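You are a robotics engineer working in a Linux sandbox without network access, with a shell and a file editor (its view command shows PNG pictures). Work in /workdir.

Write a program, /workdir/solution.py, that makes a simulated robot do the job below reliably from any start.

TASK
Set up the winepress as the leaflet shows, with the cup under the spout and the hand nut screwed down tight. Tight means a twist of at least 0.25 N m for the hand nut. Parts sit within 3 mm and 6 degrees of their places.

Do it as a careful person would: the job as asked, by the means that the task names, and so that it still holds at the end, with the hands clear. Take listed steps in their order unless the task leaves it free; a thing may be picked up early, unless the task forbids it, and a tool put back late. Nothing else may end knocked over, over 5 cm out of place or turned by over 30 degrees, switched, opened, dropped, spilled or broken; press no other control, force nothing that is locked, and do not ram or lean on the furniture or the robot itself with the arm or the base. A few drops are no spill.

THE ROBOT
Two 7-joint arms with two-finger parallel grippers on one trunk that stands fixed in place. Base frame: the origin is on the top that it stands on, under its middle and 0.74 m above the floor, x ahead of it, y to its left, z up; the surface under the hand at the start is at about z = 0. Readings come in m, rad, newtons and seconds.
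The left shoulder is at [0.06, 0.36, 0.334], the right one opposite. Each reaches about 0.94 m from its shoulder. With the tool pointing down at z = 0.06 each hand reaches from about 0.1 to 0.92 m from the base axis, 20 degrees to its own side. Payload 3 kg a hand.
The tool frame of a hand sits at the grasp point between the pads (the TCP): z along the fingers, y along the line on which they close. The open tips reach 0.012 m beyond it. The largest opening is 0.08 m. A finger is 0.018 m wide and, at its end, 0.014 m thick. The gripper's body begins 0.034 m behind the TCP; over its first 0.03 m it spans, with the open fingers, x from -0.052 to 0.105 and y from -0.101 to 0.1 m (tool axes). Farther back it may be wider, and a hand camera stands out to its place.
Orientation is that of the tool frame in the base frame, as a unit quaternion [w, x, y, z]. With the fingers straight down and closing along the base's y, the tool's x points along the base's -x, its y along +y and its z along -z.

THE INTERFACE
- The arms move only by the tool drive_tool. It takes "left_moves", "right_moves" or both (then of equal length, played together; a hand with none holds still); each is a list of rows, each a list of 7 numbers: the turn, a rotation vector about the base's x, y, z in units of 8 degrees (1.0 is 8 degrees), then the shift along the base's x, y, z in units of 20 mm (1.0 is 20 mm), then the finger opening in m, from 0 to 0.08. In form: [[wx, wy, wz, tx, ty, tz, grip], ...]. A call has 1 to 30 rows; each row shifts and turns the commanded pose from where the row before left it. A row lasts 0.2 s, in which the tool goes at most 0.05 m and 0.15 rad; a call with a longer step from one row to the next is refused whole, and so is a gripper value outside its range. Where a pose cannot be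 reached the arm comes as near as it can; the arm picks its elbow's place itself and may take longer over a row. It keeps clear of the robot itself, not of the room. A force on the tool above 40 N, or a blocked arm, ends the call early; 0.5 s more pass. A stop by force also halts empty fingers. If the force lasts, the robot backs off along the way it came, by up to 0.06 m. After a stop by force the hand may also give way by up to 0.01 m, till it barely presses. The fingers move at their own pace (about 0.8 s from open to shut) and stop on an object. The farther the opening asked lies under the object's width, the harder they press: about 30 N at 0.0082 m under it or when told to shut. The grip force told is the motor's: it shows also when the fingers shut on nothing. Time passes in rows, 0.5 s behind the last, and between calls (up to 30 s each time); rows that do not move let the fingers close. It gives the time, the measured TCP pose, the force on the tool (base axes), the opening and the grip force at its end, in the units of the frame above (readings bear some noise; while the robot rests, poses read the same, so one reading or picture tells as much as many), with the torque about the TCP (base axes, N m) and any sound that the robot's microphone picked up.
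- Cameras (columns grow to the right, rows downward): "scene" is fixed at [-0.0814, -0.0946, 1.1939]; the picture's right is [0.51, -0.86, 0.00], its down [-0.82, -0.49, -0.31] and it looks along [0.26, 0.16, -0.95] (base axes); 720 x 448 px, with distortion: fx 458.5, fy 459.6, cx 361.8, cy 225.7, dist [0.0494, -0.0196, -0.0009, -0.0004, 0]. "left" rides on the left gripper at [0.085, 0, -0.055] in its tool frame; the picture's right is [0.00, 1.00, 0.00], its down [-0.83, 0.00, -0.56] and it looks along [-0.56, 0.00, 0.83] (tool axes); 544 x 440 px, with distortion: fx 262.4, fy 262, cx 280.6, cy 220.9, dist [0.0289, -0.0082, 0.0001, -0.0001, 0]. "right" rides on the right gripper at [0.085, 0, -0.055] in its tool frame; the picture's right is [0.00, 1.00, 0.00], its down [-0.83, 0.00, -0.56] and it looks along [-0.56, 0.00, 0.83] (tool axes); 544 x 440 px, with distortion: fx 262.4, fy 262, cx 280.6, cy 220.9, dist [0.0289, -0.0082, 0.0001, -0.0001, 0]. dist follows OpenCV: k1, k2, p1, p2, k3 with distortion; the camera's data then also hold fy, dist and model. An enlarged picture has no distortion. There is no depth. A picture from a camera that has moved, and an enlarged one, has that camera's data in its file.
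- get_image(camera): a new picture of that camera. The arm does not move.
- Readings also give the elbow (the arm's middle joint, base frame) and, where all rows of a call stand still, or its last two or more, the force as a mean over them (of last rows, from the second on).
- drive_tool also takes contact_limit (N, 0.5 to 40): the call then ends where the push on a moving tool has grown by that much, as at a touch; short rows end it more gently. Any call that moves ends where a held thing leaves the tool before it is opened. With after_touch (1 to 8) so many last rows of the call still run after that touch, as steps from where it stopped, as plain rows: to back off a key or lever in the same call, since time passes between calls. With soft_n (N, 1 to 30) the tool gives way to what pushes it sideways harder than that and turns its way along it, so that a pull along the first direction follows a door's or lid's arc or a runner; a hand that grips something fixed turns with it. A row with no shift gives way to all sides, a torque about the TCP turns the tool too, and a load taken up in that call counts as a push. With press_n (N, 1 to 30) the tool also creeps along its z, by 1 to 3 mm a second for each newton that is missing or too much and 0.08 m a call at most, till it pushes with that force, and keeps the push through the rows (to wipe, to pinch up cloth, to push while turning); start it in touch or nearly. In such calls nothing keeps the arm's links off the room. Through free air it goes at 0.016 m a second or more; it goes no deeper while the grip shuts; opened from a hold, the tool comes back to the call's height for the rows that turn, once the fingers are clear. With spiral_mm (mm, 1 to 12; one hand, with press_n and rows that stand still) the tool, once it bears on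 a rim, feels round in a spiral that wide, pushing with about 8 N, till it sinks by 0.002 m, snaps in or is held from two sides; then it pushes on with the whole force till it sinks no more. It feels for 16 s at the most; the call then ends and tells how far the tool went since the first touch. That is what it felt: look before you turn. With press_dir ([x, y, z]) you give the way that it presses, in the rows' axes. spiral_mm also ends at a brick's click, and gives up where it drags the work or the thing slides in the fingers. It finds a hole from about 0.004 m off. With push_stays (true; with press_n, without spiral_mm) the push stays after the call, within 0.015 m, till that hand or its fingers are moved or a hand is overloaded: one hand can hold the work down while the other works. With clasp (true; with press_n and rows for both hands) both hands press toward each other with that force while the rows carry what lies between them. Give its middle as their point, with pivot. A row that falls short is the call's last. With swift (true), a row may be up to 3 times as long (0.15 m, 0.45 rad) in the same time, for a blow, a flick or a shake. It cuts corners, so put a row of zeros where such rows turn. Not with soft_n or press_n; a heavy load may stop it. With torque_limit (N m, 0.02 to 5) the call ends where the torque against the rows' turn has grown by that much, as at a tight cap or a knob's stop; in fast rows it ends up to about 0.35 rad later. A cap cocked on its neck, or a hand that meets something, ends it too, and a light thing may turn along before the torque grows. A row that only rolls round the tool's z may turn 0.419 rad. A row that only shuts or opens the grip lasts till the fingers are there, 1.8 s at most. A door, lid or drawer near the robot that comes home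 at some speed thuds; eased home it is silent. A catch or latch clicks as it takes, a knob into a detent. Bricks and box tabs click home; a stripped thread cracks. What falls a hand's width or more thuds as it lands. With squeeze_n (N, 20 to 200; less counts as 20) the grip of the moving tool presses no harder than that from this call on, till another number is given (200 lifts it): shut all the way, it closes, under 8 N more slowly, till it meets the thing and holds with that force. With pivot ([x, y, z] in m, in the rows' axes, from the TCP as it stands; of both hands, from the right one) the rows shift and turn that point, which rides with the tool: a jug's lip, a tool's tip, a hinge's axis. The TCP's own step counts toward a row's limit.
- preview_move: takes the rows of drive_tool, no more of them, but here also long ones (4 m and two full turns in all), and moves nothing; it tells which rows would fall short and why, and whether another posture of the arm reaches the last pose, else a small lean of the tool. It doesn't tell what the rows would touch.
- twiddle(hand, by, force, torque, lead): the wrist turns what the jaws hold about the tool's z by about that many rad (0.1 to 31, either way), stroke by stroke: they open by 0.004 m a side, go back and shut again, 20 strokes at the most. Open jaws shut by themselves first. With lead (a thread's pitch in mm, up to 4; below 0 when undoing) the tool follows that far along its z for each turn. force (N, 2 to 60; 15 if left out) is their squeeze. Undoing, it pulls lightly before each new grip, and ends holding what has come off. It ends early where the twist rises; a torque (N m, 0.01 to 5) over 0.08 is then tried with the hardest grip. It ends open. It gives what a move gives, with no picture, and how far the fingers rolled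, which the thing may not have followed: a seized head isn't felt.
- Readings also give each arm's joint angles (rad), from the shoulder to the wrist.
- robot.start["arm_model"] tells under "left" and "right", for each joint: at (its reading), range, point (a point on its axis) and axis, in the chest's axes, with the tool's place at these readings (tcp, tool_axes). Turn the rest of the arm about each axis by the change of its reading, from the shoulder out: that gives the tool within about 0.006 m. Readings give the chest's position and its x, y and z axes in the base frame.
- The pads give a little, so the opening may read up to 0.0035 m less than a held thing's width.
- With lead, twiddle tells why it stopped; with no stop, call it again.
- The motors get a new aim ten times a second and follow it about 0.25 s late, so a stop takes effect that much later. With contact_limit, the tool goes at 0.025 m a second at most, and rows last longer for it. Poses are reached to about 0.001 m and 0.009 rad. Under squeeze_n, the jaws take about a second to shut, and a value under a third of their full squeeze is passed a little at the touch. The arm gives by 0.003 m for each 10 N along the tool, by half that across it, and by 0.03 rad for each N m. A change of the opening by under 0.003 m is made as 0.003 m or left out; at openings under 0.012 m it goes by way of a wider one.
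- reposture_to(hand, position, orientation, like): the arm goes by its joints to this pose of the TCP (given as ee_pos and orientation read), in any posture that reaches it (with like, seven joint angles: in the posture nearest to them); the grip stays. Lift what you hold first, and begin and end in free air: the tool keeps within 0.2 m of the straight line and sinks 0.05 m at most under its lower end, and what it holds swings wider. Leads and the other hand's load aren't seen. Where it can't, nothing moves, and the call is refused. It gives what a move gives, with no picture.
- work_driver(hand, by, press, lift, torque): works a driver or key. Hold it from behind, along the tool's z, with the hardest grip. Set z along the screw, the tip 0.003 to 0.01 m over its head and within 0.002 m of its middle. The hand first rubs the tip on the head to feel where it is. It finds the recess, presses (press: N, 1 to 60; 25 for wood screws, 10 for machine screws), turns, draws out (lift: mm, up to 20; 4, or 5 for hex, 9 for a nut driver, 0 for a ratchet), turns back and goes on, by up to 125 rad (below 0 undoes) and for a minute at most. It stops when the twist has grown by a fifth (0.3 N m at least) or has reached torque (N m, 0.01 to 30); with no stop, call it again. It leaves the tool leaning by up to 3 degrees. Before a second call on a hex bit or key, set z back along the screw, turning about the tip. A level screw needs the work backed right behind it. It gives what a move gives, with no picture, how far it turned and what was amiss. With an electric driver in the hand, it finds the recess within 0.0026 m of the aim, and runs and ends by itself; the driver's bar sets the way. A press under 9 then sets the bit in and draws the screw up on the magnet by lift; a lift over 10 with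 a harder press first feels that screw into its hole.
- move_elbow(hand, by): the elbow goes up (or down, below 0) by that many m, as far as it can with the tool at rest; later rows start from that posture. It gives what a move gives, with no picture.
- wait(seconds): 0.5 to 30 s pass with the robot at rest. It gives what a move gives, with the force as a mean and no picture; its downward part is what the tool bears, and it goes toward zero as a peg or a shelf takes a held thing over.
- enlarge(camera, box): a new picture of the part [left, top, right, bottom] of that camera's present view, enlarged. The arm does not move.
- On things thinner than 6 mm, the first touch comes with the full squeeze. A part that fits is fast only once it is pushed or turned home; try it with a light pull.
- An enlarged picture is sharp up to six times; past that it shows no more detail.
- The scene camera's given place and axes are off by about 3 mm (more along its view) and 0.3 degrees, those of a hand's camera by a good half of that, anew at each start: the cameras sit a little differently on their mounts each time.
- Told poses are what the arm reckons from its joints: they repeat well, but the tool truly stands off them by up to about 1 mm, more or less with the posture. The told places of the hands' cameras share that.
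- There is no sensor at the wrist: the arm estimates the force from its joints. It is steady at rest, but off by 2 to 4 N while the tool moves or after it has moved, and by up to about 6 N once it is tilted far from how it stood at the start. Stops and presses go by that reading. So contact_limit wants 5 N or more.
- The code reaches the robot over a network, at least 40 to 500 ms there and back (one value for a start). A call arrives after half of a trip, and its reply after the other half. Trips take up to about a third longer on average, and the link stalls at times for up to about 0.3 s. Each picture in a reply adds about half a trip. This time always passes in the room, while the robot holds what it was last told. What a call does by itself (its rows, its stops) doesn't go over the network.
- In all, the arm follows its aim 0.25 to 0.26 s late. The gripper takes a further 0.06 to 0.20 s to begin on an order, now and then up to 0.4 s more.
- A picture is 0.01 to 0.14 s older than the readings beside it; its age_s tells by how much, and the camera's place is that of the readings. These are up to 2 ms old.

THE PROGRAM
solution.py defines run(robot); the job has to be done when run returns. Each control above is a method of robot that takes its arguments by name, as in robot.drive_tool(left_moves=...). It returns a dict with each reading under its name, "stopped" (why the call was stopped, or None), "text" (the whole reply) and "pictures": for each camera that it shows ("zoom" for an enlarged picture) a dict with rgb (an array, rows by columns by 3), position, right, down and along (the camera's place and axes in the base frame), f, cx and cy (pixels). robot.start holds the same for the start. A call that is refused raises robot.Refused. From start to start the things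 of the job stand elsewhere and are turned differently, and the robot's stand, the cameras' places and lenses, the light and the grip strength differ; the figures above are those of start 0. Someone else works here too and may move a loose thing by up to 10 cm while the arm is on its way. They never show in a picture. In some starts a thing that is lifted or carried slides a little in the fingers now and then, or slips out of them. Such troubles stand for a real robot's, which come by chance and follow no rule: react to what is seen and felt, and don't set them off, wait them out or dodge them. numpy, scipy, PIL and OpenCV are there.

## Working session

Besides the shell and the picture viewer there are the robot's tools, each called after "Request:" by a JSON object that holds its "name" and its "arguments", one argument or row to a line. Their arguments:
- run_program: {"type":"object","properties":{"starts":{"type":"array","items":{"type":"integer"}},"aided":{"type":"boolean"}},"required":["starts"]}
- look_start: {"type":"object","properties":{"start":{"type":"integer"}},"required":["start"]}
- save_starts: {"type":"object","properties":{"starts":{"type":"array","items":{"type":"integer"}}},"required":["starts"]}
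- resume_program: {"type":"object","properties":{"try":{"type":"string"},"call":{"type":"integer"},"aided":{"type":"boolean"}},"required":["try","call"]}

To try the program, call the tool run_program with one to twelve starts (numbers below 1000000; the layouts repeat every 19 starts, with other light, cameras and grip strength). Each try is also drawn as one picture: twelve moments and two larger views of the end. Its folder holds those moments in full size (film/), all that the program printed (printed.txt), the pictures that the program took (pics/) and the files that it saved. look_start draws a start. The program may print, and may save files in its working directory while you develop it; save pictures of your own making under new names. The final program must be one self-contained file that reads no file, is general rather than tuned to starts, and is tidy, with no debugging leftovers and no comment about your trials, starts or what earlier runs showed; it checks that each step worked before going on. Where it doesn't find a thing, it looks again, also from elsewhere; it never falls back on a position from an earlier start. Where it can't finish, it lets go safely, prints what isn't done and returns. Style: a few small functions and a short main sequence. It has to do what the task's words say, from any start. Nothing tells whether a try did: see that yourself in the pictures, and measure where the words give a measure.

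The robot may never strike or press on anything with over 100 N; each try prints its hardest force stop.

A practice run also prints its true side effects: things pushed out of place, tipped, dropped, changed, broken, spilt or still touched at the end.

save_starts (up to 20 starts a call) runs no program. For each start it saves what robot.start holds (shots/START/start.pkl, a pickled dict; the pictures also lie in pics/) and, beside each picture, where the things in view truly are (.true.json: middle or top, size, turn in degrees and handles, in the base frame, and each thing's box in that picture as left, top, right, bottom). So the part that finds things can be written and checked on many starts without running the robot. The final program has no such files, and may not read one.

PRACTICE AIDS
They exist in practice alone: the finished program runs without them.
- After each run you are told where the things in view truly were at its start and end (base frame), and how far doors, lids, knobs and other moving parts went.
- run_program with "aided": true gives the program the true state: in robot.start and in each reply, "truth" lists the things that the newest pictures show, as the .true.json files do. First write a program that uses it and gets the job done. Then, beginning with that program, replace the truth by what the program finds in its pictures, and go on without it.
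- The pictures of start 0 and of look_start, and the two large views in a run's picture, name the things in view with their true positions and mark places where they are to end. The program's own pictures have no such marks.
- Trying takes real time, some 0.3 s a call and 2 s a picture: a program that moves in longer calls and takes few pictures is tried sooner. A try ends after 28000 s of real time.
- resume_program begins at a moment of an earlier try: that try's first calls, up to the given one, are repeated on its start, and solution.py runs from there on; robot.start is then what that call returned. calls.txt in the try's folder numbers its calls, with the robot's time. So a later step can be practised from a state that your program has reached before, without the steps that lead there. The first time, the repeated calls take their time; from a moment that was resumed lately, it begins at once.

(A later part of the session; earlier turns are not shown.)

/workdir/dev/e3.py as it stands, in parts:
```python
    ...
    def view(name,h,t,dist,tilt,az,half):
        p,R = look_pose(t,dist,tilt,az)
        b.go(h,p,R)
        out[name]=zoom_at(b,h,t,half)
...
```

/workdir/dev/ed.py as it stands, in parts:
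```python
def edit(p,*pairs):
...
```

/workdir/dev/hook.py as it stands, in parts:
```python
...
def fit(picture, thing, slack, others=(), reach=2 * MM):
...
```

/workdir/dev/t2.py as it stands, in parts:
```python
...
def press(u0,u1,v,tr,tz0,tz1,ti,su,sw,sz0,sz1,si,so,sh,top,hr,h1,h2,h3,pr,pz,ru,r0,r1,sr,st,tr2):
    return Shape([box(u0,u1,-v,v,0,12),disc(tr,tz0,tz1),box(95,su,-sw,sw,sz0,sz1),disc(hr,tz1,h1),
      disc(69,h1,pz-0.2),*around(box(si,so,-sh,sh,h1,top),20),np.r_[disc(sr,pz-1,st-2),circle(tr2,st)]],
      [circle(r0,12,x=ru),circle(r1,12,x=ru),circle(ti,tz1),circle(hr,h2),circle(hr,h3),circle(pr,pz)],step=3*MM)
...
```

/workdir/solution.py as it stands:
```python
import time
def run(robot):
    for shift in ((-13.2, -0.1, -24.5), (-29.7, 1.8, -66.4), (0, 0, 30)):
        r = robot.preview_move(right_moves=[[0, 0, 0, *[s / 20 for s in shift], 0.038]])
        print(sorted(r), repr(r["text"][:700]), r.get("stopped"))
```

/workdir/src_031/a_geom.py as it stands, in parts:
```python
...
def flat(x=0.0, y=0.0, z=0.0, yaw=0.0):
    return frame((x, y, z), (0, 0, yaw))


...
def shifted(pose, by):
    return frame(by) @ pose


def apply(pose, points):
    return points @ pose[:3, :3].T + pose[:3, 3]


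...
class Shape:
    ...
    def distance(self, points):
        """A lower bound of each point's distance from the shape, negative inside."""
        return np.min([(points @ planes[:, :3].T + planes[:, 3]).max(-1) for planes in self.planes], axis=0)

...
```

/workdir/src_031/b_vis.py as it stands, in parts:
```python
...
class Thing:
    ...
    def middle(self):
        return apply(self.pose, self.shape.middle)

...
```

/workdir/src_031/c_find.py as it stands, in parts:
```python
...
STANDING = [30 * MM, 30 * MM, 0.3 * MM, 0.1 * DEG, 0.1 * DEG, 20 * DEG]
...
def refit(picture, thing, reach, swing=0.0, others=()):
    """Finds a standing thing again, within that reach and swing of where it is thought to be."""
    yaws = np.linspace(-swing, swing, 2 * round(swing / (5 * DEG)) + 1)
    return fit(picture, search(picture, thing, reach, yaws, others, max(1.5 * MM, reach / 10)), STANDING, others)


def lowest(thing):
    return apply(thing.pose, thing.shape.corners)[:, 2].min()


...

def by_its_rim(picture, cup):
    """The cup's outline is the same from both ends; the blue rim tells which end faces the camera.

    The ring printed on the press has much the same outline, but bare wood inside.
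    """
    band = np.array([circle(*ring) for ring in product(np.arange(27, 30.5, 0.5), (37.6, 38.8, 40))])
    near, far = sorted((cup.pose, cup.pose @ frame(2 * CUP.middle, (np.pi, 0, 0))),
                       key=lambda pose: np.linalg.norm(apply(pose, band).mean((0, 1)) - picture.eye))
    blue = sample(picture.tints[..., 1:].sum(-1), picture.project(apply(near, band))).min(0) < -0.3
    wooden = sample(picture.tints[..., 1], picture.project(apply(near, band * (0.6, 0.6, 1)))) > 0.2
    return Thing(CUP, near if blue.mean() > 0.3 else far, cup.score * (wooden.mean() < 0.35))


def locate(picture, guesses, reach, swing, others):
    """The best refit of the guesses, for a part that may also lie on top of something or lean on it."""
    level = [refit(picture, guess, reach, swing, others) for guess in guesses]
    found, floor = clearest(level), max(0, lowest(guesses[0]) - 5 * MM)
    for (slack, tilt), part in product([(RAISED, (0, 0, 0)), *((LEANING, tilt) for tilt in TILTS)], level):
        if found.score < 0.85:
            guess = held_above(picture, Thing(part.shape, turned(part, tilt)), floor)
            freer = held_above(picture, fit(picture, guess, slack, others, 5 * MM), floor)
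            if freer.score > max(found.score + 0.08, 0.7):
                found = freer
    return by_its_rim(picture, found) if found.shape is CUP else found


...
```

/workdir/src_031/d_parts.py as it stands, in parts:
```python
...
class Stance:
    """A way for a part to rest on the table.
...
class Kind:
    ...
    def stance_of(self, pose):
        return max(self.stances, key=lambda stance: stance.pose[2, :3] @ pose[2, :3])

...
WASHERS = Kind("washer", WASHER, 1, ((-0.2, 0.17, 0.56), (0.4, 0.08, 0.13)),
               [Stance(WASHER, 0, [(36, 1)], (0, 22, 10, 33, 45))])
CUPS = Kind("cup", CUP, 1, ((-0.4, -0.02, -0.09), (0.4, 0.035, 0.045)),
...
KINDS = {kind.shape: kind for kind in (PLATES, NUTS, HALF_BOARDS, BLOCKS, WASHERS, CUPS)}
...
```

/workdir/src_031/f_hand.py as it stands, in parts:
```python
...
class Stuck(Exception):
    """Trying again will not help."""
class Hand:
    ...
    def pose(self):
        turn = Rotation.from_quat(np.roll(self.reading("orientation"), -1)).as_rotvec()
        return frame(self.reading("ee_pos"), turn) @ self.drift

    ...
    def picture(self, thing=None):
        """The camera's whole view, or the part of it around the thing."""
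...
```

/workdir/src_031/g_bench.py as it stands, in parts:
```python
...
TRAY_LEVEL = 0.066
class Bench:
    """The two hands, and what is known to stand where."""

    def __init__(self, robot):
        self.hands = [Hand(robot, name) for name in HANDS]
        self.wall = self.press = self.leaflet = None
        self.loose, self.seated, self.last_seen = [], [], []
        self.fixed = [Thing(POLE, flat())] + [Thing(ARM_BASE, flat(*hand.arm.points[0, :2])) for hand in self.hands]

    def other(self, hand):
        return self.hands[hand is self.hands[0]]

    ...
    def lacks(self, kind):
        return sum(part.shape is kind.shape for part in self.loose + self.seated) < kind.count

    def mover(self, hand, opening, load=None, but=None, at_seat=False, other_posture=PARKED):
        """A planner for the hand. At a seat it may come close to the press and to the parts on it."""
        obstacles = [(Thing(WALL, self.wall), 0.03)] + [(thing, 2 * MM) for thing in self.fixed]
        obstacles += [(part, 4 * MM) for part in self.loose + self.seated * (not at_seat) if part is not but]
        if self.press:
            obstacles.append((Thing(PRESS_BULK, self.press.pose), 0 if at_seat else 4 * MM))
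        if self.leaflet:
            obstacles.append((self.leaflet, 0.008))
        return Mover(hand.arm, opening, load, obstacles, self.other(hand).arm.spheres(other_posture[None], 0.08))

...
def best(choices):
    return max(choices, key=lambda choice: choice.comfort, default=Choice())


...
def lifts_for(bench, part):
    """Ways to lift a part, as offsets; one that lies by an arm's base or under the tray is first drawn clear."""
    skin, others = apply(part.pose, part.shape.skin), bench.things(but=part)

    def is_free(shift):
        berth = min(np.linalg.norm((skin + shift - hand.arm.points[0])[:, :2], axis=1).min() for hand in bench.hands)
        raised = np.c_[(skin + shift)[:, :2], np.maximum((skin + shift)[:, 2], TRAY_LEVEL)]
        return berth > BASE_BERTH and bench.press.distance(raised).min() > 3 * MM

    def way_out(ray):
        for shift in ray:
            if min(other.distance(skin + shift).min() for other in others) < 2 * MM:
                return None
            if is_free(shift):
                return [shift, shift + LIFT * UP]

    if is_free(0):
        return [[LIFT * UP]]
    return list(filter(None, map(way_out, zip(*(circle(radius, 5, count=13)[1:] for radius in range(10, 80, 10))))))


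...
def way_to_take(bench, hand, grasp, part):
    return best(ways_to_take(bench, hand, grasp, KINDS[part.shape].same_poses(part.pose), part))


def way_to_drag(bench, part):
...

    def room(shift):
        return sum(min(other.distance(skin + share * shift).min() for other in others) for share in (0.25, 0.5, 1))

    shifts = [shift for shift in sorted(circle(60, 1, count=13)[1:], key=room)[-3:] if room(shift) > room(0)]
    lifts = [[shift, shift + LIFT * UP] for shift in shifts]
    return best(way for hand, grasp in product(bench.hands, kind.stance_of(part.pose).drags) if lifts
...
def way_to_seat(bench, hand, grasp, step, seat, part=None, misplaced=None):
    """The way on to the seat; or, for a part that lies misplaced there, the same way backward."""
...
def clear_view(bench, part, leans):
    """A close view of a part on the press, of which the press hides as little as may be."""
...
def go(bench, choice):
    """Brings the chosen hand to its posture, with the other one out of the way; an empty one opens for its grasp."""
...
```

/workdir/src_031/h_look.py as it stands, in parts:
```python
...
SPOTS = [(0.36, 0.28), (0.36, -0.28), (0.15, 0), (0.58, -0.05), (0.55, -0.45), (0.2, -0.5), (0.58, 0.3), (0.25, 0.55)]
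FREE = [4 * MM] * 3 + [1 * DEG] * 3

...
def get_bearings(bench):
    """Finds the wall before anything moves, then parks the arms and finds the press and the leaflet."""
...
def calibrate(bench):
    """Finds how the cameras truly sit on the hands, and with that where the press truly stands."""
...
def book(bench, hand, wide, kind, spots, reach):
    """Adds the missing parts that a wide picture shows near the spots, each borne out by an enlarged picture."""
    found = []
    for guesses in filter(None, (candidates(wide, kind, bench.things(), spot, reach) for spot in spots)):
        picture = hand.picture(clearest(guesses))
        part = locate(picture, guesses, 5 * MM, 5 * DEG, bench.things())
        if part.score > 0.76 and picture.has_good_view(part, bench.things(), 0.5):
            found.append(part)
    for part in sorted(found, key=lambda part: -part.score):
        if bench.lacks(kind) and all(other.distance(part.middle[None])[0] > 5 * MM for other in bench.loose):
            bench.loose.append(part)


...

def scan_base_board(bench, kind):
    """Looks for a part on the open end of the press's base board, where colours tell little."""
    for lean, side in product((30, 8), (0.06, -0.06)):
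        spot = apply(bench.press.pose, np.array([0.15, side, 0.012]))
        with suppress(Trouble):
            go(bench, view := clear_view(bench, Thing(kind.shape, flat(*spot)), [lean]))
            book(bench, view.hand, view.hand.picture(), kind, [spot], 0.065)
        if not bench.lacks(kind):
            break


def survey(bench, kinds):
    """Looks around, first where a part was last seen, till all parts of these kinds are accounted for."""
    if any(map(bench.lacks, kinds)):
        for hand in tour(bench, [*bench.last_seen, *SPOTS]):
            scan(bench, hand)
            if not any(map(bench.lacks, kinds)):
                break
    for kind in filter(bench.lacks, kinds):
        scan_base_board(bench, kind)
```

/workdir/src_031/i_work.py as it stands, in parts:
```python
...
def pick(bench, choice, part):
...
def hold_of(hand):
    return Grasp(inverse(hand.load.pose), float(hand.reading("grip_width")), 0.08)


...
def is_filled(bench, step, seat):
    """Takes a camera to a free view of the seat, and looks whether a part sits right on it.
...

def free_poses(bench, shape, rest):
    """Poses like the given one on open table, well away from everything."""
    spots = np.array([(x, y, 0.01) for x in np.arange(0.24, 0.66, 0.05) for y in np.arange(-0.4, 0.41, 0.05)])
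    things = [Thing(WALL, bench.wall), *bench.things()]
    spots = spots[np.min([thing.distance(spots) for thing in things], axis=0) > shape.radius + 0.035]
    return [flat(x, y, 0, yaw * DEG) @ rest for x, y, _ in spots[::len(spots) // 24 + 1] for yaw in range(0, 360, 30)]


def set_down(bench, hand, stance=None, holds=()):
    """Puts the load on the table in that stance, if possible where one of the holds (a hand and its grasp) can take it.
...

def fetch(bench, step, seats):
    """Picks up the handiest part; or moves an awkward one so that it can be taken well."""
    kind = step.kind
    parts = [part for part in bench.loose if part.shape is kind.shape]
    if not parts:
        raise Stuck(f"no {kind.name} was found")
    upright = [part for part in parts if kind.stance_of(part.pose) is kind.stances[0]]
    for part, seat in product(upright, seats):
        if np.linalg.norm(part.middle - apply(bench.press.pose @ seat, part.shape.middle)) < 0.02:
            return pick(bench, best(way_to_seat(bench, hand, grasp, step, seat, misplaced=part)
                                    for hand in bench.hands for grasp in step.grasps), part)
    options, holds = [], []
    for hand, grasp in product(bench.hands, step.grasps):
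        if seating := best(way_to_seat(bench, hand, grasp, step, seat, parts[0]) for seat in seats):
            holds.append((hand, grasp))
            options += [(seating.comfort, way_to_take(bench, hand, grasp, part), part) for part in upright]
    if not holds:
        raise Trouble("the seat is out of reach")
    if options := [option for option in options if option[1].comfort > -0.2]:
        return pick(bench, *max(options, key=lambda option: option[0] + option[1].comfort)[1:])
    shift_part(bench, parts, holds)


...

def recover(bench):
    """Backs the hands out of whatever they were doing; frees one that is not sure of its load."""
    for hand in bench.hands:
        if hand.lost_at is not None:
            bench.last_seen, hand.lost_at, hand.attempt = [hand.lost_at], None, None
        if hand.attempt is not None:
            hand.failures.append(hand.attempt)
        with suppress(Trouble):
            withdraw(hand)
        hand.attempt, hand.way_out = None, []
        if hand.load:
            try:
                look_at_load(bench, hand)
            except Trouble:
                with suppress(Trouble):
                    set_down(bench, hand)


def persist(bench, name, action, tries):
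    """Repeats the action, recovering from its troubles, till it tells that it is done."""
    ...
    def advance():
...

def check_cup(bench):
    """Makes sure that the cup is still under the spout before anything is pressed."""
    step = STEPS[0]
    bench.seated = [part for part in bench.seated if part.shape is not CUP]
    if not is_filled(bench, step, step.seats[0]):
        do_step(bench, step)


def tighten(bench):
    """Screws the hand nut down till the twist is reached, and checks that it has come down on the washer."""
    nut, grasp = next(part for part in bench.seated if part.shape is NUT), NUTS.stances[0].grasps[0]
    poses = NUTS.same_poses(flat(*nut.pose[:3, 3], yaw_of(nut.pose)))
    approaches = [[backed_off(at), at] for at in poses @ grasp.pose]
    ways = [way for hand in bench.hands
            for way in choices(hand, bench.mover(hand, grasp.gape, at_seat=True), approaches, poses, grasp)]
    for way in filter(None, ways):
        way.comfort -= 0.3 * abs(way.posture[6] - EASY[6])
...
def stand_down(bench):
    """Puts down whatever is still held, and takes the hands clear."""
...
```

```bash
cd /workdir && cat dev/hook.py dev/mock.py dev/t52.py dev/drop.py dev/l.sh dev/ed.py dev/lib.py; ls runs | tail -20
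```

```text
# ---- dev hook
import pickle, sys, time, traceback
np.set_printoptions(precision=2, suppress=True, linewidth=200)
_NAMES = {id(v): k for k, v in list(globals().items()) if isinstance(v, Shape)}
_TN = {'HALF_BOARD': 'half board', 'BLOCK': 'notched block', 'PLATE': 'pressure plate', 'WASHER': 'thick washer', 'NUT': 'hand nut', 'CUP': 'enamel cup', 'LEAFLET': 'leaflet'}
_S = dict(n=0, t=0, fits=[], log=open('log.txt', 'w'), truth=[], depth=0, bench=None)
def _log(*a):
    print(f"{_S['n']:4d} {_S['t']:6.1f}", ' ' * _S['depth'], *a, file=_S['log'], flush=True)
def _show(T): return np.r_[T[:3, 3] * 1000, np.degrees(Rotation.from_matrix(T[:3, :3]).as_euler('xyz'))].round(1)
def _th(t): return (_NAMES[id(t.shape)], t.pose, t.score)
def _vs(t):
    n = _TN.get(_NAMES[id(t.shape)]); c = [x for x in _S['truth'] if x['name'] == n]
    if not c: return ''
    m = apply(t.pose, np.array([0, 0.0345, 0.015])) if t.shape is HALF_BOARD else t.middle
    x = min(c, key=lambda x: np.linalg.norm(m - x['centre']))
    return f"truth-est {((x['centre'] - m) * 1000).round(1)} yaw {x['yaw']} tilt {x['tilt']}"
_call = Hand.call
def _call2(self, control, **a):
    try: r = _call(self, control, **a)
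    except Trouble as e:
        if 'slipped' in str(e):
            _S['n'] += 2; _S['t'] = self.readings['t']; _log('SLIP', control, _show(self.pose), e)
        else: _log('REFUSED', control, e)
        raise
    _S['n'] += 1; _S['t'] = self.readings['t']
    if 'truth' in self.readings and control == 'enlarge':
        t = self.readings['truth']; _S['truth'] = t['things'] if isinstance(t, dict) else t
    if control == 'enlarge':
        self.readings['pictures']['zoom']['n'] = _S['n']
    elif control != 'wait':
        rows = a.get(self.name + '_moves')
        what = f"{(np.sum(rows, 0)[3:6] * 20).round(1)} g{rows[0][6] * 1000:.0f}" if rows else ''
        extra = [l[:200] for l in self.readings['text'].split('\n') if not l.startswith(('stops so far', 'left_', 'right_', 'chest', 't:', 'left joints', 'right joints', 'stopped in row')) and l]
        _log('.', self.name[0], control, what, _show(self.pose), 'w%.1f' % (self.reading('grip_width') * 1000), 'F', self.reading('contact_force'), 'q', self.posture, ('STOP ' + r[:90]) if r else '', *extra)
    return r
Hand.call = _call2
_fit = fit
def fit(picture, thing, slack, others=(), reach=2 * MM):
    r = _fit(picture, thing, slack, others, reach)
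    who = sys._getframe(1).f_code.co_name
    k = 1
    while who in ('refit', 'locate', '<genexpr>', 'clearest', '<listcomp>', '<lambda>'):
        k += 1; who = sys._getframe(k).f_code.co_name
    if who not in ('candidates', 'find_leaflet', 'find_press'):
        _S['fits'].append(dict(who=who, n=picture.data.get('n'), pose=picture.pose, blockers=[_th(t) for t in picture.blockers], thing=_th(thing), others=[_th(t) for t in others], slack=slack, reach=reach, result=_th(r), truth=_S['truth']))
        _log('fit', who, _NAMES[id(r.shape)], '%.2f' % r.score, _show(r.pose), 'moved', ((r.middle - thing.middle) * 1000).round(1), _vs(r) if who != 'look_at_load' else '')
    return r
def _wrap(name, after=None):
    f = globals()[name]
    def g(*a, **k):
        if not after: _log('>', name, *[x.name for x in a if hasattr(x, 'name')], *[f'{x.hand.name} {x.comfort:.2f}' for x in a if isinstance(x, Choice) and x])
        _S['depth'] += 1
        try: r = f(*a, **k)
        except Trouble as e:
            _log('!', name, e); raise
        finally: _S['depth'] -= 1
        if after: after(r, *a)
        return r
    globals()[name] = g
for _n in ('pick', 'place', 'fetch', 'set_down', 'shift_part', 'drag', 'recover', 'do_step', 'tighten', 'scan', 'scan_base_board', 'check_cup', 'is_filled'): _wrap(_n)
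_wrap('look_at_load', lambda r, b, h: _log('load', _show(h.load.pose), _vs(h.held)))
_wrap('calibrate', lambda r, b: _log('press', _show(b.press.pose), *[_show(h.mount) for h in b.hands]))
_wrap('get_bearings', lambda r, b: _log('wall', _show(b.wall), 'press', _show(b.press.pose), '%.2f' % b.press.score, 'leaflet', _show(b.leaflet.pose), '%.2f' % b.leaflet.score))
_run = run
def run(robot):
    for h in HANDS:
        if h not in robot.start.setdefault('pictures', {}):
            robot.start['pictures'][h] = robot.get_image(camera=h)['pictures'][h]; _S['n'] += 1
    try: _run(robot)
    except Exception: _log(traceback.format_exc()); raise
    finally: pickle.dump(_S['fits'], open('fits.pkl', 'wb'))
exec(open('/workdir/dev/lib.py').read())
import io,contextlib
LOG=[]; VERB=False
def _set(h,q):
    T=h.arm.forward(q[None])[0][0]
    h.readings.update({f'{h.name}_joint angles':q,f'{h.name}_ee_pos':T[:3,3],f'{h.name}_orientation':np.roll(Rotation.from_matrix(T[:3,:3]).as_quat(),1),'stopped':None})
def _call(self,control,**a):
    self.calls=getattr(self,'calls',0)+1
    if control=='reposture_to':
        q=np.array(a['like']); self.travelled=getattr(self,'travelled',0)+gap(self.pose,self.arm.forward(q[None])[0][0]); _set(self,q)
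    elif control=='drive_tool':
        q=self.posture; T=self.pose
        for r in a[self.name+'_moves']:
            T=T.copy(); T[:3,:3]=Rotation.from_rotvec(np.array(r[:3])*8*DEG).as_matrix()@T[:3,:3]; T[:3,3]+=np.array(r[3:6])*0.02
            q=self.arm.solve(q[None],T[None],3)[0][0]
        _set(self,q); self.readings[self.name+'_grip_width']=r[6] or self.expected
    elif control=='twiddle': return 'rose to the torque'
Hand.call=_call
Hand.picture=lambda self,thing=None: None
def locate(p,parts,*a): return Thing(parts[0].shape,parts[0].pose,1.0)
def look_at_load(b,h): pass
def look_at_press(b,h): return b.press.pose
def check_seat(b,h,w,*l): b.seated.append(Thing(w.shape,b.press.pose@w.pose))
def survey(b,k): pass
_pick,_set_down,_place=pick,set_down,place
def pick(b,c,part):
    if c: c.hand.expected=c.grasp.width
    LOG.append(f'{KINDS[part.shape].name[:2]}{c.hand.name[0].upper() if c else "?"}{c.comfort:.1f}'); return _pick(b,c,part)
def set_down(b,h,*a):
    LOG.append('down'); return _set_down(b,h,*a)
_drag=drag
def drag(b,c,part):
    if c: c.hand.expected=c.grasp.width
    LOG.append(f'drag{c.hand.name[0].upper() if c else "?"}{c.comfort:.1f}'); _drag(b,c,part)
    b.loose.append(Thing(part.shape,shifted(part.pose,(c.way[2]-c.way[1])[:3,3]*(1,1,0))))
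def place(b,c,*a):
    LOG.append(f'>{c.comfort:.1f}'); return _place(b,c,*a)
def free(b,t):
    o=[Thing(WALL,b.wall),Thing(LEAFLET_BULK,b.leaflet.pose),Thing(PRESS_BULK,b.press.pose),*b.fixed,*b.loose]
    pts=apply(t.pose,t.shape.edges[::4,0])
    return min(x.distance(pts).min() for x in o)>0.012
def scenario(s,seed):
    b=bench_of(s); rng=np.random.default_rng(abs(seed)*100+s)
    for h in b.hands: _set(h,PARKED.copy())
    if not b.leaflet: b.leaflet=Thing(LEAFLET_BULK,b.wall@flat(-0.14,b.press.pose[1,3]+0.33,0,-np.pi/2))
    for k in KINDS.values():
        while b.lacks(k):
            t=Thing(k.shape,flat(rng.uniform(0.15,0.6),rng.uniform(-0.5,0.5),0,rng.uniform(0,7)))
            if free(b,t): b.loose.append(t)
    if seed>=100:
        for p in [p for p in b.loose if p.shape is BLOCK]:
            b.loose.remove(p)
            for _ in range(100):
                t=Thing(BLOCK,flat(*(p.middle[:2]+rng.normal(size=2)*0.015),0,yaw_of(p.pose)+rng.normal()*0.25)@BLOCKS.stances[2].pose)
                if free(b,t): break
            else: t=p
            b.loose.append(t)
    elif seed>0:
        for p in [b.loose[i] for i in rng.permutation(len(b.loose))[:3]]:
            if p.shape is WASHER: continue
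            b.loose.remove(p); k=KINDS[p.shape]
            for _ in range(100):
                a=rng.uniform(0,7); st=k.stances[-1] if p.shape is BLOCK and rng.random()<0.7 else k.stances[rng.integers(len(k.stances))] if TOPPLE else k.stances[0]
                t=Thing(p.shape,flat(*(p.middle[:2]+rng.uniform(0.03,0.1)*np.array([np.cos(a),np.sin(a)])),0,yaw_of(p.pose)+rng.normal()*0.6)@st.pose)
                if free(b,t): break
            else: t=p
            b.loose.append(t)
    return b
TOPPLE=False
def play(s,seed):
    b=scenario(s,seed); LOG.clear(); t0=time.process_time(); out=io.StringIO(); res='ok'
    with contextlib.redirect_stdout(out):
        try:
            for step in (STEPS[2:4] if seed>=100 else STEPS[:1] if seed<0 else STEPS): do_step(b,step)
        except Stuck as e: res='FAIL %s %s'%(e,[(show(p.pose)[[0,1,3,4,5]].round().tolist()) for p in b.loose if p.shape is step.kind.shape])
    from collections import Counter
    msgs=Counter(out.getvalue().split('\n')[:-1])
    print(s,seed,res,dict(msgs) or '','downs',LOG.count('down'),'calls',sum(getattr(h,'calls',0) for h in b.hands),'t%.0f'%(time.process_time()-t0),' '.join(LOG[:60]) if VERB else '',flush=True)
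    return b
if __name__=='__main__' and len(sys.argv)>2:
    VERB='v' in sys.argv; TOPPLE='t' in sys.argv
    for seed in eval(sys.argv[2]):
        for s in eval(sys.argv[1]): play(s,seed)
import sys; A=sys.argv[1:]; sys.argv=sys.argv[:1]
exec(open('/workdir/dev/lib.py').read()); _locate=locate
exec(open('/workdir/dev/mock.py').read())
b=scenario(128%19,0); b.press.pose=flat(0.3952,0.0502,0,-90.1*DEG)
def P(n):
    d=json.load(open(f'/workdir/runs/031_start128/pics/{n}_zoom.json')); d['rgb']=np.array(Image.open(f'/workdir/runs/031_start128/pics/{n}_zoom.png').convert('RGB'))
    return Picture(d,camera_pose(d))
b.loose=[q for q in b.loose if q.shape is NUT]; b.fixed.append(Thing(PEG_REST,flat(0.422,0.231)))
wide=P(509); sp=tinted_spots(wide,WASHERS,b.things()); print(sp)
g=candidates(wide,WASHERS,b.things(),sp[0],0.02); print([(show(x.pose),x.score) for x in g])
w=_locate(P(510),g,5*MM,5*DEG,b.things()); print(show(w.pose),w.score)
b.loose.append(w)
for lean in (0,10,22,33,45,60,-12,-18,-25,-33):
    g=pinch(36,1,lean=lean); print(lean,[round(float(way_to_take(b,h,g,w).comfort),2) for h in b.hands])
print(lifts_for(b,w))

# ---- dev: drop each part once on its way
_D = dict(done=set(), rng=None)
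_deliver = deliver
def deliver(bench, hand, step, seats):
    key = step.name, len(seats)
    if _D['rng'] is None: _D['rng'] = np.random.default_rng(int(abs(hand.pose[0, 3]) * 1e6))
    if key in _D['done']: return _deliver(bench, hand, step, seats)
    _D['done'].add(key)
    way = best(way_to_seat(bench, hand, hold_of(hand), step, seat) for seat in seats)
    if not way: return _deliver(bench, hand, step, seats)
    route = bench.mover(hand, hand.reading("grip_width"), hand.load).route(hand.posture, way.posture, bench.floor)
    if route is None: return _deliver(bench, hand, step, seats)
    Q = np.concatenate([np.linspace(a, b, 40) for a, b in zip([hand.posture, *route], route)])
    P = hand.arm.forward(Q)[0][:, :3, 3]; L = np.r_[0, np.cumsum(np.linalg.norm(np.diff(P, axis=0), axis=1))]
    ok = np.linalg.norm((P - bench.press.pose[:3, 3])[:, :2], axis=1) > 0.15
    n = np.argmin(ok) if not ok.all() else len(ok)
    i = np.searchsorted(L, _D['rng'].uniform(0.3, 1) * min(0.25, L[max(n - 1, 0)]))
    if i > 1: travel(bench, hand, Q[i])
    _log('DROP', step.name, _show(hand.held.pose))
    hand.grip(hand.reading('grip_width') + 0.004); hand.grip(0)
    _log('NOT DROPPED')
#!/bin/sh
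# usage: l.sh 013_1 from to
r=${1%_*}; s=${1#*_}
grep -v -e reposture -e sightings /workdir/runs/${r}_start$s/log.txt | awk -v a=${2:-0} -v b=${3:-99999} '$1>=a && $1<=b' | sed -e 's/  */ /g' -e 's/\[ /[/g' -e 's/drive_tool //' -e 's/ q \[[^]]*\]//' -e 's/stopped in row .* hand): the force on the tool changed.*/touch/' -e 's/look_at_//' | cut -d' ' -f1,2,4- | sed 's/^ //' | cut -c1-${4:-170}
def edit(p,*pairs):
    s=open(p).read()
    for a,b in pairs:
        if isinstance(a,tuple):
            i=s.index(a[0]); j=s.index(a[1],i) if a[1] else len(s); s=s[:i]+b+s[j:]
        else:
            assert a in s,(p,a); s=s.replace(a,b)
    open(p,'w').write(s)
import pickle,sys,glob,time
for f in sorted(glob.glob('/workdir/src/[a-z]_*.py')): exec(compile(open(f).read(),f,'exec'))
np.set_printoptions(precision=4,suppress=True,linewidth=200)
def load(n): return pickle.load(open('/workdir/runs/'+n+'.pkl','rb'))
def pic(d,w=None):
    bl=[]
    if 'tool' in d:
        T=np.eye(4);T[:3,3],T[:3,:3]=d['tool']; bl=fingers(T,w if w is not None else d.get('grip',0.08))
    if d.get('dist') is not None:
        K=np.array([[d['f'],0,d['cx']],[0,d['fy'],d['cy']],[0,0,1]]);K2=K.copy();K2[1,1]=d['f']
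        d={**d,'rgb':cv2.undistort(d['rgb'],K,np.array(d['dist'],float),None,K2)}
    return Picture(d,camera_pose(d),bl)
def draw(p,things,scale=1.5,others=(),label=None):
    im=cv2.resize(p.rgb.astype(np.uint8),None,fx=scale,fy=scale,interpolation=cv2.INTER_CUBIC)
    for t in things:
        sl=p.slopes(t)
        l,n=p.edges_of(t,[o for o in list(others)+list(things) if o is not t])
        if not len(l): continue
        px=p.project(apply(t.pose,l)); m,c=nearest_edges(sl,px,n,1.5)
        for (u,v),a,b in zip((px+0.5)*scale-0.5,m,c):
            cv2.circle(im,(int(u*16),int(v*16)),14,(0,255,0) if abs(a)<1.5 and b>0.25 else (0,200,255),-1,cv2.LINE_AA,4)
    if label: cv2.putText(im,label,(5,18),0,0.55,(255,255,255),2); cv2.putText(im,label,(5,18),0,0.55,(0,0,0),1)
    return im
def sheet(ims,cols,out='/workdir/my/m.png'):
    h=max(i.shape[0] for i in ims);w=max(i.shape[1] for i in ims)
    ims=[np.pad(i,((0,h-i.shape[0]),(0,w-i.shape[1]),(0,0))) for i in ims]
    while len(ims)%cols: ims.append(ims[0]*0)
    cv2.imwrite(out,np.vstack([np.hstack(ims[i:i+cols]) for i in range(0,len(ims),cols)])[...,::-1])
def show(T): return np.r_[T[:3,3]*1000,np.degrees(Rotation.from_matrix(T[:3,:3]).as_euler('xyz'))].round(2)
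SH={'half board':HALF_BOARD,'notched block':BLOCK,'pressure plate':PLATE,'thick washer':WASHER,'hand nut':NUT,'enamel cup':CUP,'peg rest':PEG_REST,'leaflet':LEAFLET}
def tpose(t):
    T=flat(t['centre'][0],t['centre'][1],t['foot_top_z'][0],t['yaw']*DEG)
    return T@frame((0,-0.0345,0)) if t['name']=='half board' else T
def tthings(tr):
    tr=tr['things'] if isinstance(tr,dict) else tr
    return [(t['name'],Thing(SH[t['name']],tpose(t))) for t in tr if t['name'] in SH]
import json
def truth0(s):
    T={}
    for c in ('scene','left','right'):
        for t in json.load(open(f'/workdir/shots/{s}/pics/000_{c}.true.json'))['things']: T[(t['name'],tuple(t['centre']))]=t
    return list(T.values())
NAMES={id(v):k for k,v in list(globals().items()) if isinstance(v,Shape)}
class R_: pass
def bench_of(s):
    L=pickle.load(open('/workdir/dev/layouts.pkl','rb'))
    r=R_(); r.start=pickle.load(open(f'/workdir/shots/{s}/start.pkl','rb'))
    b=Bench(r); l=L[s]; b.wall=l['wall']; b.press=Thing(PRESS,l['press'] if s!=10 else flat(0.395,0.05,0,-np.pi/2))
    for n,p in l['things']:
        if n=='leaflet': b.leaflet=Thing(LEAFLET_BULK,p)
        elif n!='peg rest': b.loose.append(Thing(SH[n],p))
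    return b
def why(m,way):
    out=[]
    for sw in (0,0.9,-0.9):
        q,miss=m.arm.postures_for(np.array(way[:1]),sw)
        if miss[0]>MM: out.append('noIK'); continue
        tr=[q[0]];worst=0
        for a,b in zip(way,way[1:]):
            n=int(gap(a,b)/0.04)+1
            for k in range(1,n+1):
                g=b.copy();g[:3,3]=(a+k/n*(b-a))[:3,3]
                q,miss=m.arm.solve(q,g[None],3);tr.append(q[0]);worst=max(worst,miss[0])
        tr=np.array(tr); sl=np.minimum(tr-m.arm.limits[0],m.arm.limits[1]-tr).min(0)
        c,r=m.arm.spheres(tr,m.opening,m.load)
        rooms=[((t.distance(c)-r-be),NAMES[id(t.shape)]) for t,be in m.obstacles]
        d,w=cKDTree(m.other_arm[0][0]).query(c,3); rooms.append(((d-m.other_arm[1][w]).min(-1)-r-0.04,'other')); rooms.append((c[...,2]-r+5*MM,'floor'))
        ro,n=min(rooms,key=lambda x:x[0].min())
        out.append(f'miss{worst*1000:.0f} q{sl.argmin()+1}:{sl.min():.2f} {n}:{ro.min()*1000:.0f}@{ro.min(0).argmin()}')
    return ' | '.join(out)
from PIL import Image
def th(x): return Thing(globals()[x[0]],x[1],x[2])
def fits(run):
    F=pickle.load(open(f'/workdir/runs/{run}/fits.pkl','rb'))
    for f in F: f['run']=run
    return F
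def zoom_of(run,n):
    n+=sum('REFUSED' in l and 'slipped' in l and int(l.split()[0])<n for l in open(f'/workdir/runs/{run}/log.txt'))
    calls=[int(l.split()[0]) for l in open(f'/workdir/runs/{run}/calls.txt') if 'enlarge' in l]
    n=sorted(int(f.split('/')[-1].split('_')[0]) for f in glob.glob(f'/workdir/runs/{run}/pics/*_zoom.png'))[calls.index(n)]
    d=json.load(open(f'/workdir/runs/{run}/pics/{n:03d}_zoom.json')); d['rgb']=np.array(Image.open(f'/workdir/runs/{run}/pics/{n:03d}_zoom.png').convert('RGB')); return d
def fpic(f):
    return Picture(zoom_of(f['run'],f['n']),f['pose'],[th(b) for b in f['blockers']])
def fdraw(f,scale=1.0,thing=None):
    p=fpic(f); t=thing or th(f['result'])
    return draw(p,[t],scale,[th(o) for o in f['others']],f"{f['run'][4:]} {f['n']} {f['who']} {t.score:.2f}")
029_start3
030_start0
030_start4
030_start6
031_start124
031_start125
031_start126
031_start127
031_start128
031_start129
031_start130
031_start131
031_start132
031_start133
031_start134
031_start135
032_start126
032_start127
032_start128
033_start126
```

```bash
cd /workdir && cat dev/known.py dev/board.py dev/v.py dev/lint.py; ls dev; ls runs/031_start128 | head; du -sh runs; df -h /workdir | tail -1
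```

```text
# ---- dev: fixtures as measured by the resumed try
def get_bearings(bench):
    bench.wall = flat(0.828)
    bench.press = Thing(PRESS, flat(0.3941, 0.05, 0, -90.1 * DEG))
    bench.leaflet = Thing(LEAFLET_BULK, flat(0.705, 0.3189, 0, -90.3 * DEG))
    for step, seats in ((STEPS[0], [0]), (STEPS[1], [0, 1]), (STEPS[2], [0, 1]), (STEPS[3], [1])):
        bench.seated += [Thing(step.kind.shape, bench.press.pose @ step.seats[i]) for i in seats]
_do = do_step
def do_step(bench, step):
    if step in STEPS[:3]: return
    if step is STEPS[3]: step.seats = step.seats[:1]
    _do(bench, step)

# ---- dev: let parts go over the base board's open end, then have them found and taken again
def _board(robot):
    bench = Bench(robot)
    get_bearings(bench); calibrate(bench); survey(bench, KINDS.values())
    do_step(bench, STEPS[0])
    rng = np.random.default_rng(int(abs(bench.press.pose[0, 3]) * 1e6))
    for step in (STEPS[2], STEPS[5], STEPS[6], STEPS[4]):
        kind = step.kind
        try:
            def take():
                if any(h.load for h in bench.hands): return True
                survey(bench, [kind])
                if bench.lacks(kind): raise Stuck('not found')
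                if kind is BLOCKS:
                    near = min((p for p in bench.loose if p.shape is BLOCK), key=lambda p: np.linalg.norm(p.middle[:2] - spot))
                    rest = [p for p in bench.loose if p.shape is BLOCK and p is not near]
                    if dropped and not any(way_to_take(bench, h, g, near).comfort > -0.2 for h in bench.hands for g in step.grasps) or kind.stance_of(near.pose) is not kind.stances[0]:
                        return shift_part(bench, [near], list(product(bench.hands, step.grasps)))
                    if dropped: return pick(bench, best(way_to_take(bench, h, g, near) for h in bench.hands for g in step.grasps), near)
                fetch(bench, step, step.seats)
            dropped, spot = False, np.zeros(2)
            persist(bench, 'take', take, 6)
            hand = next(h for h in bench.hands if h.load)
            hold = hold_of(hand); hold.gape = hold.width + 0.012
            poses = [bench.press.pose @ flat(rng.uniform(0.12, 0.175), rng.choice([-1, 1]) * rng.uniform(0.055, 0.085), 0.03, rng.uniform(0, 7)) for _ in range(200)]
            poses = [p for p in poses if min(o.distance(apply(shifted(p, z * UP), kind.shape.skin)).min() for o in [bench.press, *bench.seated] for z in (0, 0.03, 0.06)) > 4 * MM][:40]
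            ways = [w for w in ways_to_take(bench, hand, hold, poses) if w.comfort > 0.3] if poses else []
            if not ways:
                print('no place for', kind.name); set_down(bench, hand); continue
            choice = ways[0]
            choice.posture = hand.arm.solve(choice.posture[None], choice.way[-1][None], 8)[0][0]
            go(bench, choice); venture(hand, choice.way[1])
            _log('DROP', kind.name, _show(inverse(bench.press.pose) @ hand.held.pose))
            spot = hand.held.middle[:2]; bench.last_seen = [hand.pose[:2, 3]]; dropped = True
            let_go(hand, 0.012)
            persist(bench, 'back', take, 8)
            print('recovered', kind.name)
            set_down(bench, next(h for h in bench.hands if h.load))
        except (Stuck, Trouble, StopIteration) as e: print('failed', kind.name, e); recover(bench)
    stand_down(bench)
_run = _board
exec(open('/workdir/dev/lib.py').read())
ims=[]
for a in sys.argv[1:]:
    run,ns=a.split(':'); run=glob.glob(f'/workdir/runs/{run.split("_")[0]}_start{run.split("_")[1]}')[0].split('/')[-1]; F=fits(run)
    for n in ns.split(','):
        raw=n.endswith('r'); n=int(n.rstrip('r')); c=[f for f in F if f['n']==n]
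        ims.append(zoom_of(run,n)['rgb'] if raw or not c else fdraw(max(c,key=lambda f:f['result'][2])))
sheet(ims,3 if len(ims)!=4 else 2)
import ast,collections,builtins,re,sys,symtable
src=open('/workdir/solution.py').read(); tree=ast.parse(src)
loads=collections.Counter(n.id for n in ast.walk(tree) if isinstance(n,ast.Name) and isinstance(n.ctx,ast.Load))
attrs=collections.Counter(n.attr for n in ast.walk(tree) if isinstance(n,ast.Attribute) and isinstance(n.ctx,ast.Load))
top=symtable.symtable(src,'s','exec'); names={s.get_name() for s in top.get_symbols() if s.is_assigned() or s.is_imported() or s.is_namespace()}
print('unused top-level:',[n for n in names if not loads[n] and n!='run'])
print('unused methods:',[f.name for c in tree.body if isinstance(c,ast.ClassDef) for f in c.body if isinstance(f,ast.FunctionDef) and not f.name.startswith('__') and not attrs[f.name]])
print('unused attrs:',{n.attr for n in ast.walk(tree) if isinstance(n,ast.Attribute) and isinstance(n.ctx,ast.Store) and not attrs[n.attr]})
def walk(t):
    for s in t.get_symbols():
        if s.is_global() and s.is_referenced() and s.get_name() not in names and not hasattr(builtins,s.get_name()): print('undefined',t.get_name(),s.get_name())
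    for c in t.get_children(): walk(c)
walk(top)
for f in ast.walk(tree):
    if isinstance(f,ast.FunctionDef):
        used={n.id for n in ast.walk(f) if isinstance(n,ast.Name) and isinstance(n.ctx,ast.Load)}
        st={n.id for n in ast.walk(f) if isinstance(n,ast.Name) and isinstance(n.ctx,ast.Store)}|{a.arg for a in f.args.args+f.args.kwonlyargs}
        if st-used-{'_','self'}: print('unused local',f.name,st-used-{'_','self'})
        if f.end_lineno-f.lineno>27: print('long',f.name,f.end_lineno-f.lineno+1)
print('long lines:',[(i+1,len(l)) for i,l in enumerate(src.split('\n')) if len(l)>120])
print('suspicious:',[l for l in src.split('\n') if re.search(r'open\(|pickle|truth|debug|TODO|trial|\bdev\b|sleep',l)])
base.py
board.py
cases.pkl
drop.py
e1.py
e2.py
e3.py
e4.py
e5.py
e6.py
e7.py
e8.py
ed.py
flip.py
hook.py
kin.py
known.py
l.sh
layouts.pkl
lib.py
lint.py
ll.sh
meas.py
mock.py
mont.py
opt.py
stats.py
t1.py
t10.py
t11.py
t12.py
t13.py
t14.py
t15.py
t16.py
t17.py
t18.py
t19.py
t2.py
t20.py
t21.py
t22.py
t23.py
t24.py
t25.py
t26.py
t27.py
t28.py
t29.py
t3.py
t30.py
t31.py
t32.py
t33.py
t33b.py
t34.py
t35.py
t35b.py
t36.py
t37.py
t38.py
t39.py
t4.py
t40.py
t41.py
t42.py
t43.py
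t44.py
t45.py
t46.py
t47.py
t48.py
t49.py
t5.py
t50.py
t51.py
t52.py
t53.py
t54.py
t55.py
t6.py
t7.py
t8.py
t9.py
t_ledge.py
t_wall.py
v.py
x.py
x1.py
calls.txt
film
film.png
pics
printed.txt
solution.py
5.4G	runs
/dev/vda        252G  6.9G   75G   9% /
```

```bash
cd /workdir && export OMP_NUM_THREADS=1 OPENBLAS_NUM_THREADS=1 && cat > dev/e9.py <<'EOF'
exec(open('/workdir/dev/ed.py').read())
edit('src/c_find.py',
('''def by_its_rim(picture, cup):''', '''def on_top(picture, thing, others):
    """The thing; or, if it seems sunk into the press, refitted where its line of sight comes out of that."""
    sight, skin = picture.eye - thing.middle, apply(thing.pose, thing.shape.skin)
    shifts = np.arange(21)[:, None] * MM * sight / sight[2]
    room = next(other for other in others if other.shape is PRESS).distance(skin + shifts[:, None]).min(1)
    if room[0] > -3.5 * MM or room.max() < -0.5 * MM:
        return thing
    return fit(picture, Thing(thing.shape, shifted(thing.pose, shifts[np.argmax(room >= -0.5 * MM)])), STANDING, others)


def by_its_rim(picture, cup):'''),
('''    level = [refit(picture, guess, reach, swing, others) for guess in guesses]
''', '''    level = [on_top(picture, refit(picture, guess, reach, swing, others), others) for guess in guesses]
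'''))
edit('src/d_parts.py',
('''[Stance(WASHER, 0, [(36, 1)], (0, 22, 10, 33, 45))]''', '''[Stance(WASHER, 0, [(36, 1)], (0, 22, 10, 33, 45, -12, -25))]'''))
edit('src/g_bench.py',
('''    """The two hands, and what is known to stand where."""
''', '''    """The two hands, and what is known to stand where; in_doubt tells that the stack may have been disturbed."""
'''),
('''        self.loose, self.seated, self.last_seen = [], [], []
''', '''        self.loose, self.seated, self.last_seen, self.in_doubt = [], [], [], False
'''),
(('''    def mover(self, hand''', '''        if self.leaflet:'''), '''    def parts_at(self, step, seat, parts):
        """Those of the parts that are upright on the seat or close to it."""
        return [part for part in parts if part.shape is step.kind.shape and part.pose[2, 2] > 0.8
                and np.linalg.norm(part.middle - apply(self.press.pose @ seat, part.shape.middle)) < 0.02]

    def open_seats(self, step):
        return [seat for seat in step.seats if not self.parts_at(step, seat, self.seated)]

    def strays(self):
        """The loose parts that lie on the stack or close to their seats."""
        misplaced = [part for step in STEPS for seat in step.seats for part in self.parts_at(step, seat, self.loose)]
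        return [part for part in self.loose if part in misplaced or lowest(part) > TRAY_LEVEL]

    def mover(self, hand, opening, load=None, but=None, at_seat=False, other_posture=PARKED):
        """A planner for the hand. At a seat or at a stray part it may come close to the press and what is on it."""
        berth = 0 if at_seat or but in self.strays() else 4 * MM
        obstacles = [(Thing(WALL, self.wall), 0.03)] + [(thing, 2 * MM) for thing in self.fixed]
        obstacles += [(part, 4 * MM) for part in self.loose if part is not but]
        obstacles += [(part, berth) for part in self.seated if not at_seat]
        if self.press:
            obstacles.append((Thing(PRESS_BULK, self.press.pose), berth))
'''),
('''    def is_free(shift):
''', '''    def room(shift):
        return min(other.distance(skin + shift).min() for other in others)

    def is_free(shift):
'''),
('''            if min(other.distance(skin + shift).min() for other in others) < 2 * MM:
''', '''            if room(shift) < min(2 * MM, room(0)):
'''),
('''    if is_free(0):
''', '''    if lowest(part) > TRAY_LEVEL or is_free(0):
'''))
edit('src/h_look.py',
('''        if bench.lacks(kind) and all(other.distance(part.middle[None])[0] > 5 * MM for other in bench.loose):
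''', '''        if bench.lacks(kind) and all(other.distance(part.middle) > 2 * MM for other in bench.loose + bench.seated):
'''),
(('''def scan_base_board''', '''def survey'''), '''def scan_press(bench, kind, places, levels):
    """Looks for a part round these places on the press, where colours tell little."""
    for lean, place in product((30, 8), places):
        spots = [apply(bench.press.pose, np.r_[place, level]) for level in levels]
        if bench.lacks(kind):
            with suppress(Trouble):
                go(bench, view := clear_view(bench, Thing(kind.shape, flat(*spots[0])), [lean]))
                book(bench, view.hand, view.hand.picture(), kind, spots, 0.065)


'''),
('''    for kind in filter(bench.lacks, kinds):
        scan_base_board(bench, kind)
''', '''    for kind in kinds:
        scan_press(bench, kind, ON_BASE_BOARD, [0.012])
'''),
('''FREE = [4''', '''ON_BASE_BOARD = [(0.15, 0.06), (0.15, -0.06)]
ON_STACK = [(0.025, 0.025), (-0.025, -0.025), (0.025, -0.025), (-0.025, 0.025)]
FREE = [4'''))
edit('src/i_work.py',
('''    go(bench, choice)
    bench.loose.remove(part)
    bench.last_seen = [part.middle[:2]]
''', '''    try:
        go(bench, choice)
    finally:
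        bench.loose.remove(part)
        bench.last_seen = [part.middle[:2]]
'''),
('''def free_poses(''', '''def inspect(bench):
    """Looks at the stack from the top down, as far as two whole layers; what lies over a fault counts as loose."""
    whole = 0
    for step in STEPS[:0:-1]:
        for seat in step.seats:
            for part in bench.parts_at(step, seat, bench.seated):
                bench.seated.remove(part)
                if not is_filled(bench, step, seat):
                    over = [other for other in bench.seated if lowest(other) > seat[2, 3] + 5 * MM]
                    bench.loose, bench.seated = bench.loose + over, [each for each in bench.seated if each not in over]
        whole += not bench.open_seats(step)
        if whole == 2:
            break
    bench.in_doubt = False


def find_missing(bench, steps):
    """Looks for the missing parts of these steps: around the press, on their seats, and elsewhere on the stack."""
    kinds = {step.kind for step in steps}
    survey(bench, kinds)
    for step in steps:
        for seat in bench.open_seats(step):
            if bench.lacks(step.kind):
                is_filled(bench, step, seat)
    for kind in kinds:
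        scan_press(bench, kind, ON_STACK, [0.178, 0.154, 0.2])


def free_poses('''),
(('''def fetch(''', '''    options, holds = [], []'''), '''def take_off(bench, part):
    """Takes a stray part off the press; one that is close to its seat goes back the way it came in."""
    ways = [way_to_seat(bench, hand, grasp, step, seat, misplaced=part)
            for step in STEPS for seat in step.seats if bench.parts_at(step, seat, [part])
            for hand, grasp in product(bench.hands, step.grasps)]
    grasps, bench.in_doubt = KINDS[part.shape].stance_of(part.pose).grasps, True
    pick(bench, best(ways) or best(way_to_take(bench, *hold, part) for hold in product(bench.hands, grasps)), part)


def fetch(bench, step):
    """Picks up the handiest part; or moves an awkward one so that it can be taken well."""
    kind, seats = step.kind, bench.open_seats(step)
    parts = [part for part in bench.loose if part.shape is kind.shape]
    if not parts:
        raise Stuck(f"no {kind.name} was found")
    upright = [part for part in parts if kind.stance_of(part.pose) is kind.stances[0]]
'''),
(('''def deliver(''', '''def recover('''), '''def deliver(bench, hand, step):
    """Seats the hand's load; puts it down if it is held too awkwardly for that."""
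    ways = [(way_to_seat(bench, hand, hold_of(hand), step, seat), seat) for seat in bench.open_seats(step)]
    choice, seat = max(ways, key=lambda way: way[0].comfort)
    if choice.comfort < -0.5:
        return set_down(bench, hand)
    place(bench, choice, step, seat)


'''),
('''    for hand in bench.hands:
        if hand.lost_at is not None:
''', '''    for hand in bench.hands:
        bench.in_doubt |= gap(hand.pose, bench.press.pose @ flat(z=0.25)) < 0.2
        if hand.lost_at is not None:
'''),
(('''def do_step(''', '''def check_cup('''), '''def advance(bench, steps):
    """Does the next thing that these steps need, going back where the stack is disturbed; tells if all are done."""
    hand = next((hand for hand in bench.hands if hand.load), None)
    if not hand:
        find_missing(bench, steps)
    step = next(filter(bench.open_seats, steps), None)
    if hand and bench.in_doubt:
        set_down(bench, hand)
    elif hand:
        deliver(bench, hand, step)
    elif bench.strays():
        take_off(bench, max(bench.strays(), key=lambda part: part.middle[2]))
    elif bench.in_doubt:
        inspect(bench)
    elif step:
        fetch(bench, step)
    return not bench.in_doubt and not any(map(bench.open_seats, steps))


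def do_step(bench, step):
    persist(bench, step.name, lambda: advance(bench, STEPS[:STEPS.index(step) + 1]), 32)


'''),
(('''    step = STEPS[0]
''', '''def tighten('''), '''    bench.seated = [part for part in bench.seated if part.shape is not CUP]
    if not is_filled(bench, STEPS[0], STEPS[0].seats[0]):
        persist(bench, STEPS[0].name, lambda: advance(bench, STEPS), 32)


'''),
(('''def run(robot)''', None), '''def run(robot):
    bench = Bench(robot)
    try:
        get_bearings(bench)
        calibrate(bench)
        survey(bench, KINDS.values())
        for step in STEPS:
            do_step(bench, step)
        check_cup(bench)
        persist(bench, "tightening", lambda: tighten(bench), 4)
    except (Trouble, Stuck) as reason:
        print("Not done:", *(f"{step.name}," for step in filter(bench.open_seats, STEPS)), f"tightening ({reason})")
    stand_down(bench)
'''))
edit('dev/hook.py', ("'scan_base_board'", "'take_off', 'inspect'"))
EOF
python dev/e9.py && ./mk.sh final && python dev/lint.py && python dev/t52.py
```

```text
1674 solution.py
unused top-level: []
unused methods: []
unused attrs: set()
long fit 30
long tighten 29
long lines: []
suspicious: []
[[0.504 0.148]]
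[(array([495.28, 145.36,  -0.  ,   0.  ,   0.  ,   4.05]), np.float64(1.0))]
[491.08 150.32  12.06  -0.01  -0.01   1.28] 0.9884393063583815
0 [-inf, -inf]
10 [-inf, -inf]
22 [-inf, -inf]
33 [1.07, 1.06]
45 [1.02, -inf]
60 [-inf, -inf]
-12 [-inf, -inf]
-18 [0.98, 0.91]
-25 [1.08, 1.14]
-33 [1.08, -inf]
[[array([0.  , 0.  , 0.06])]]
```

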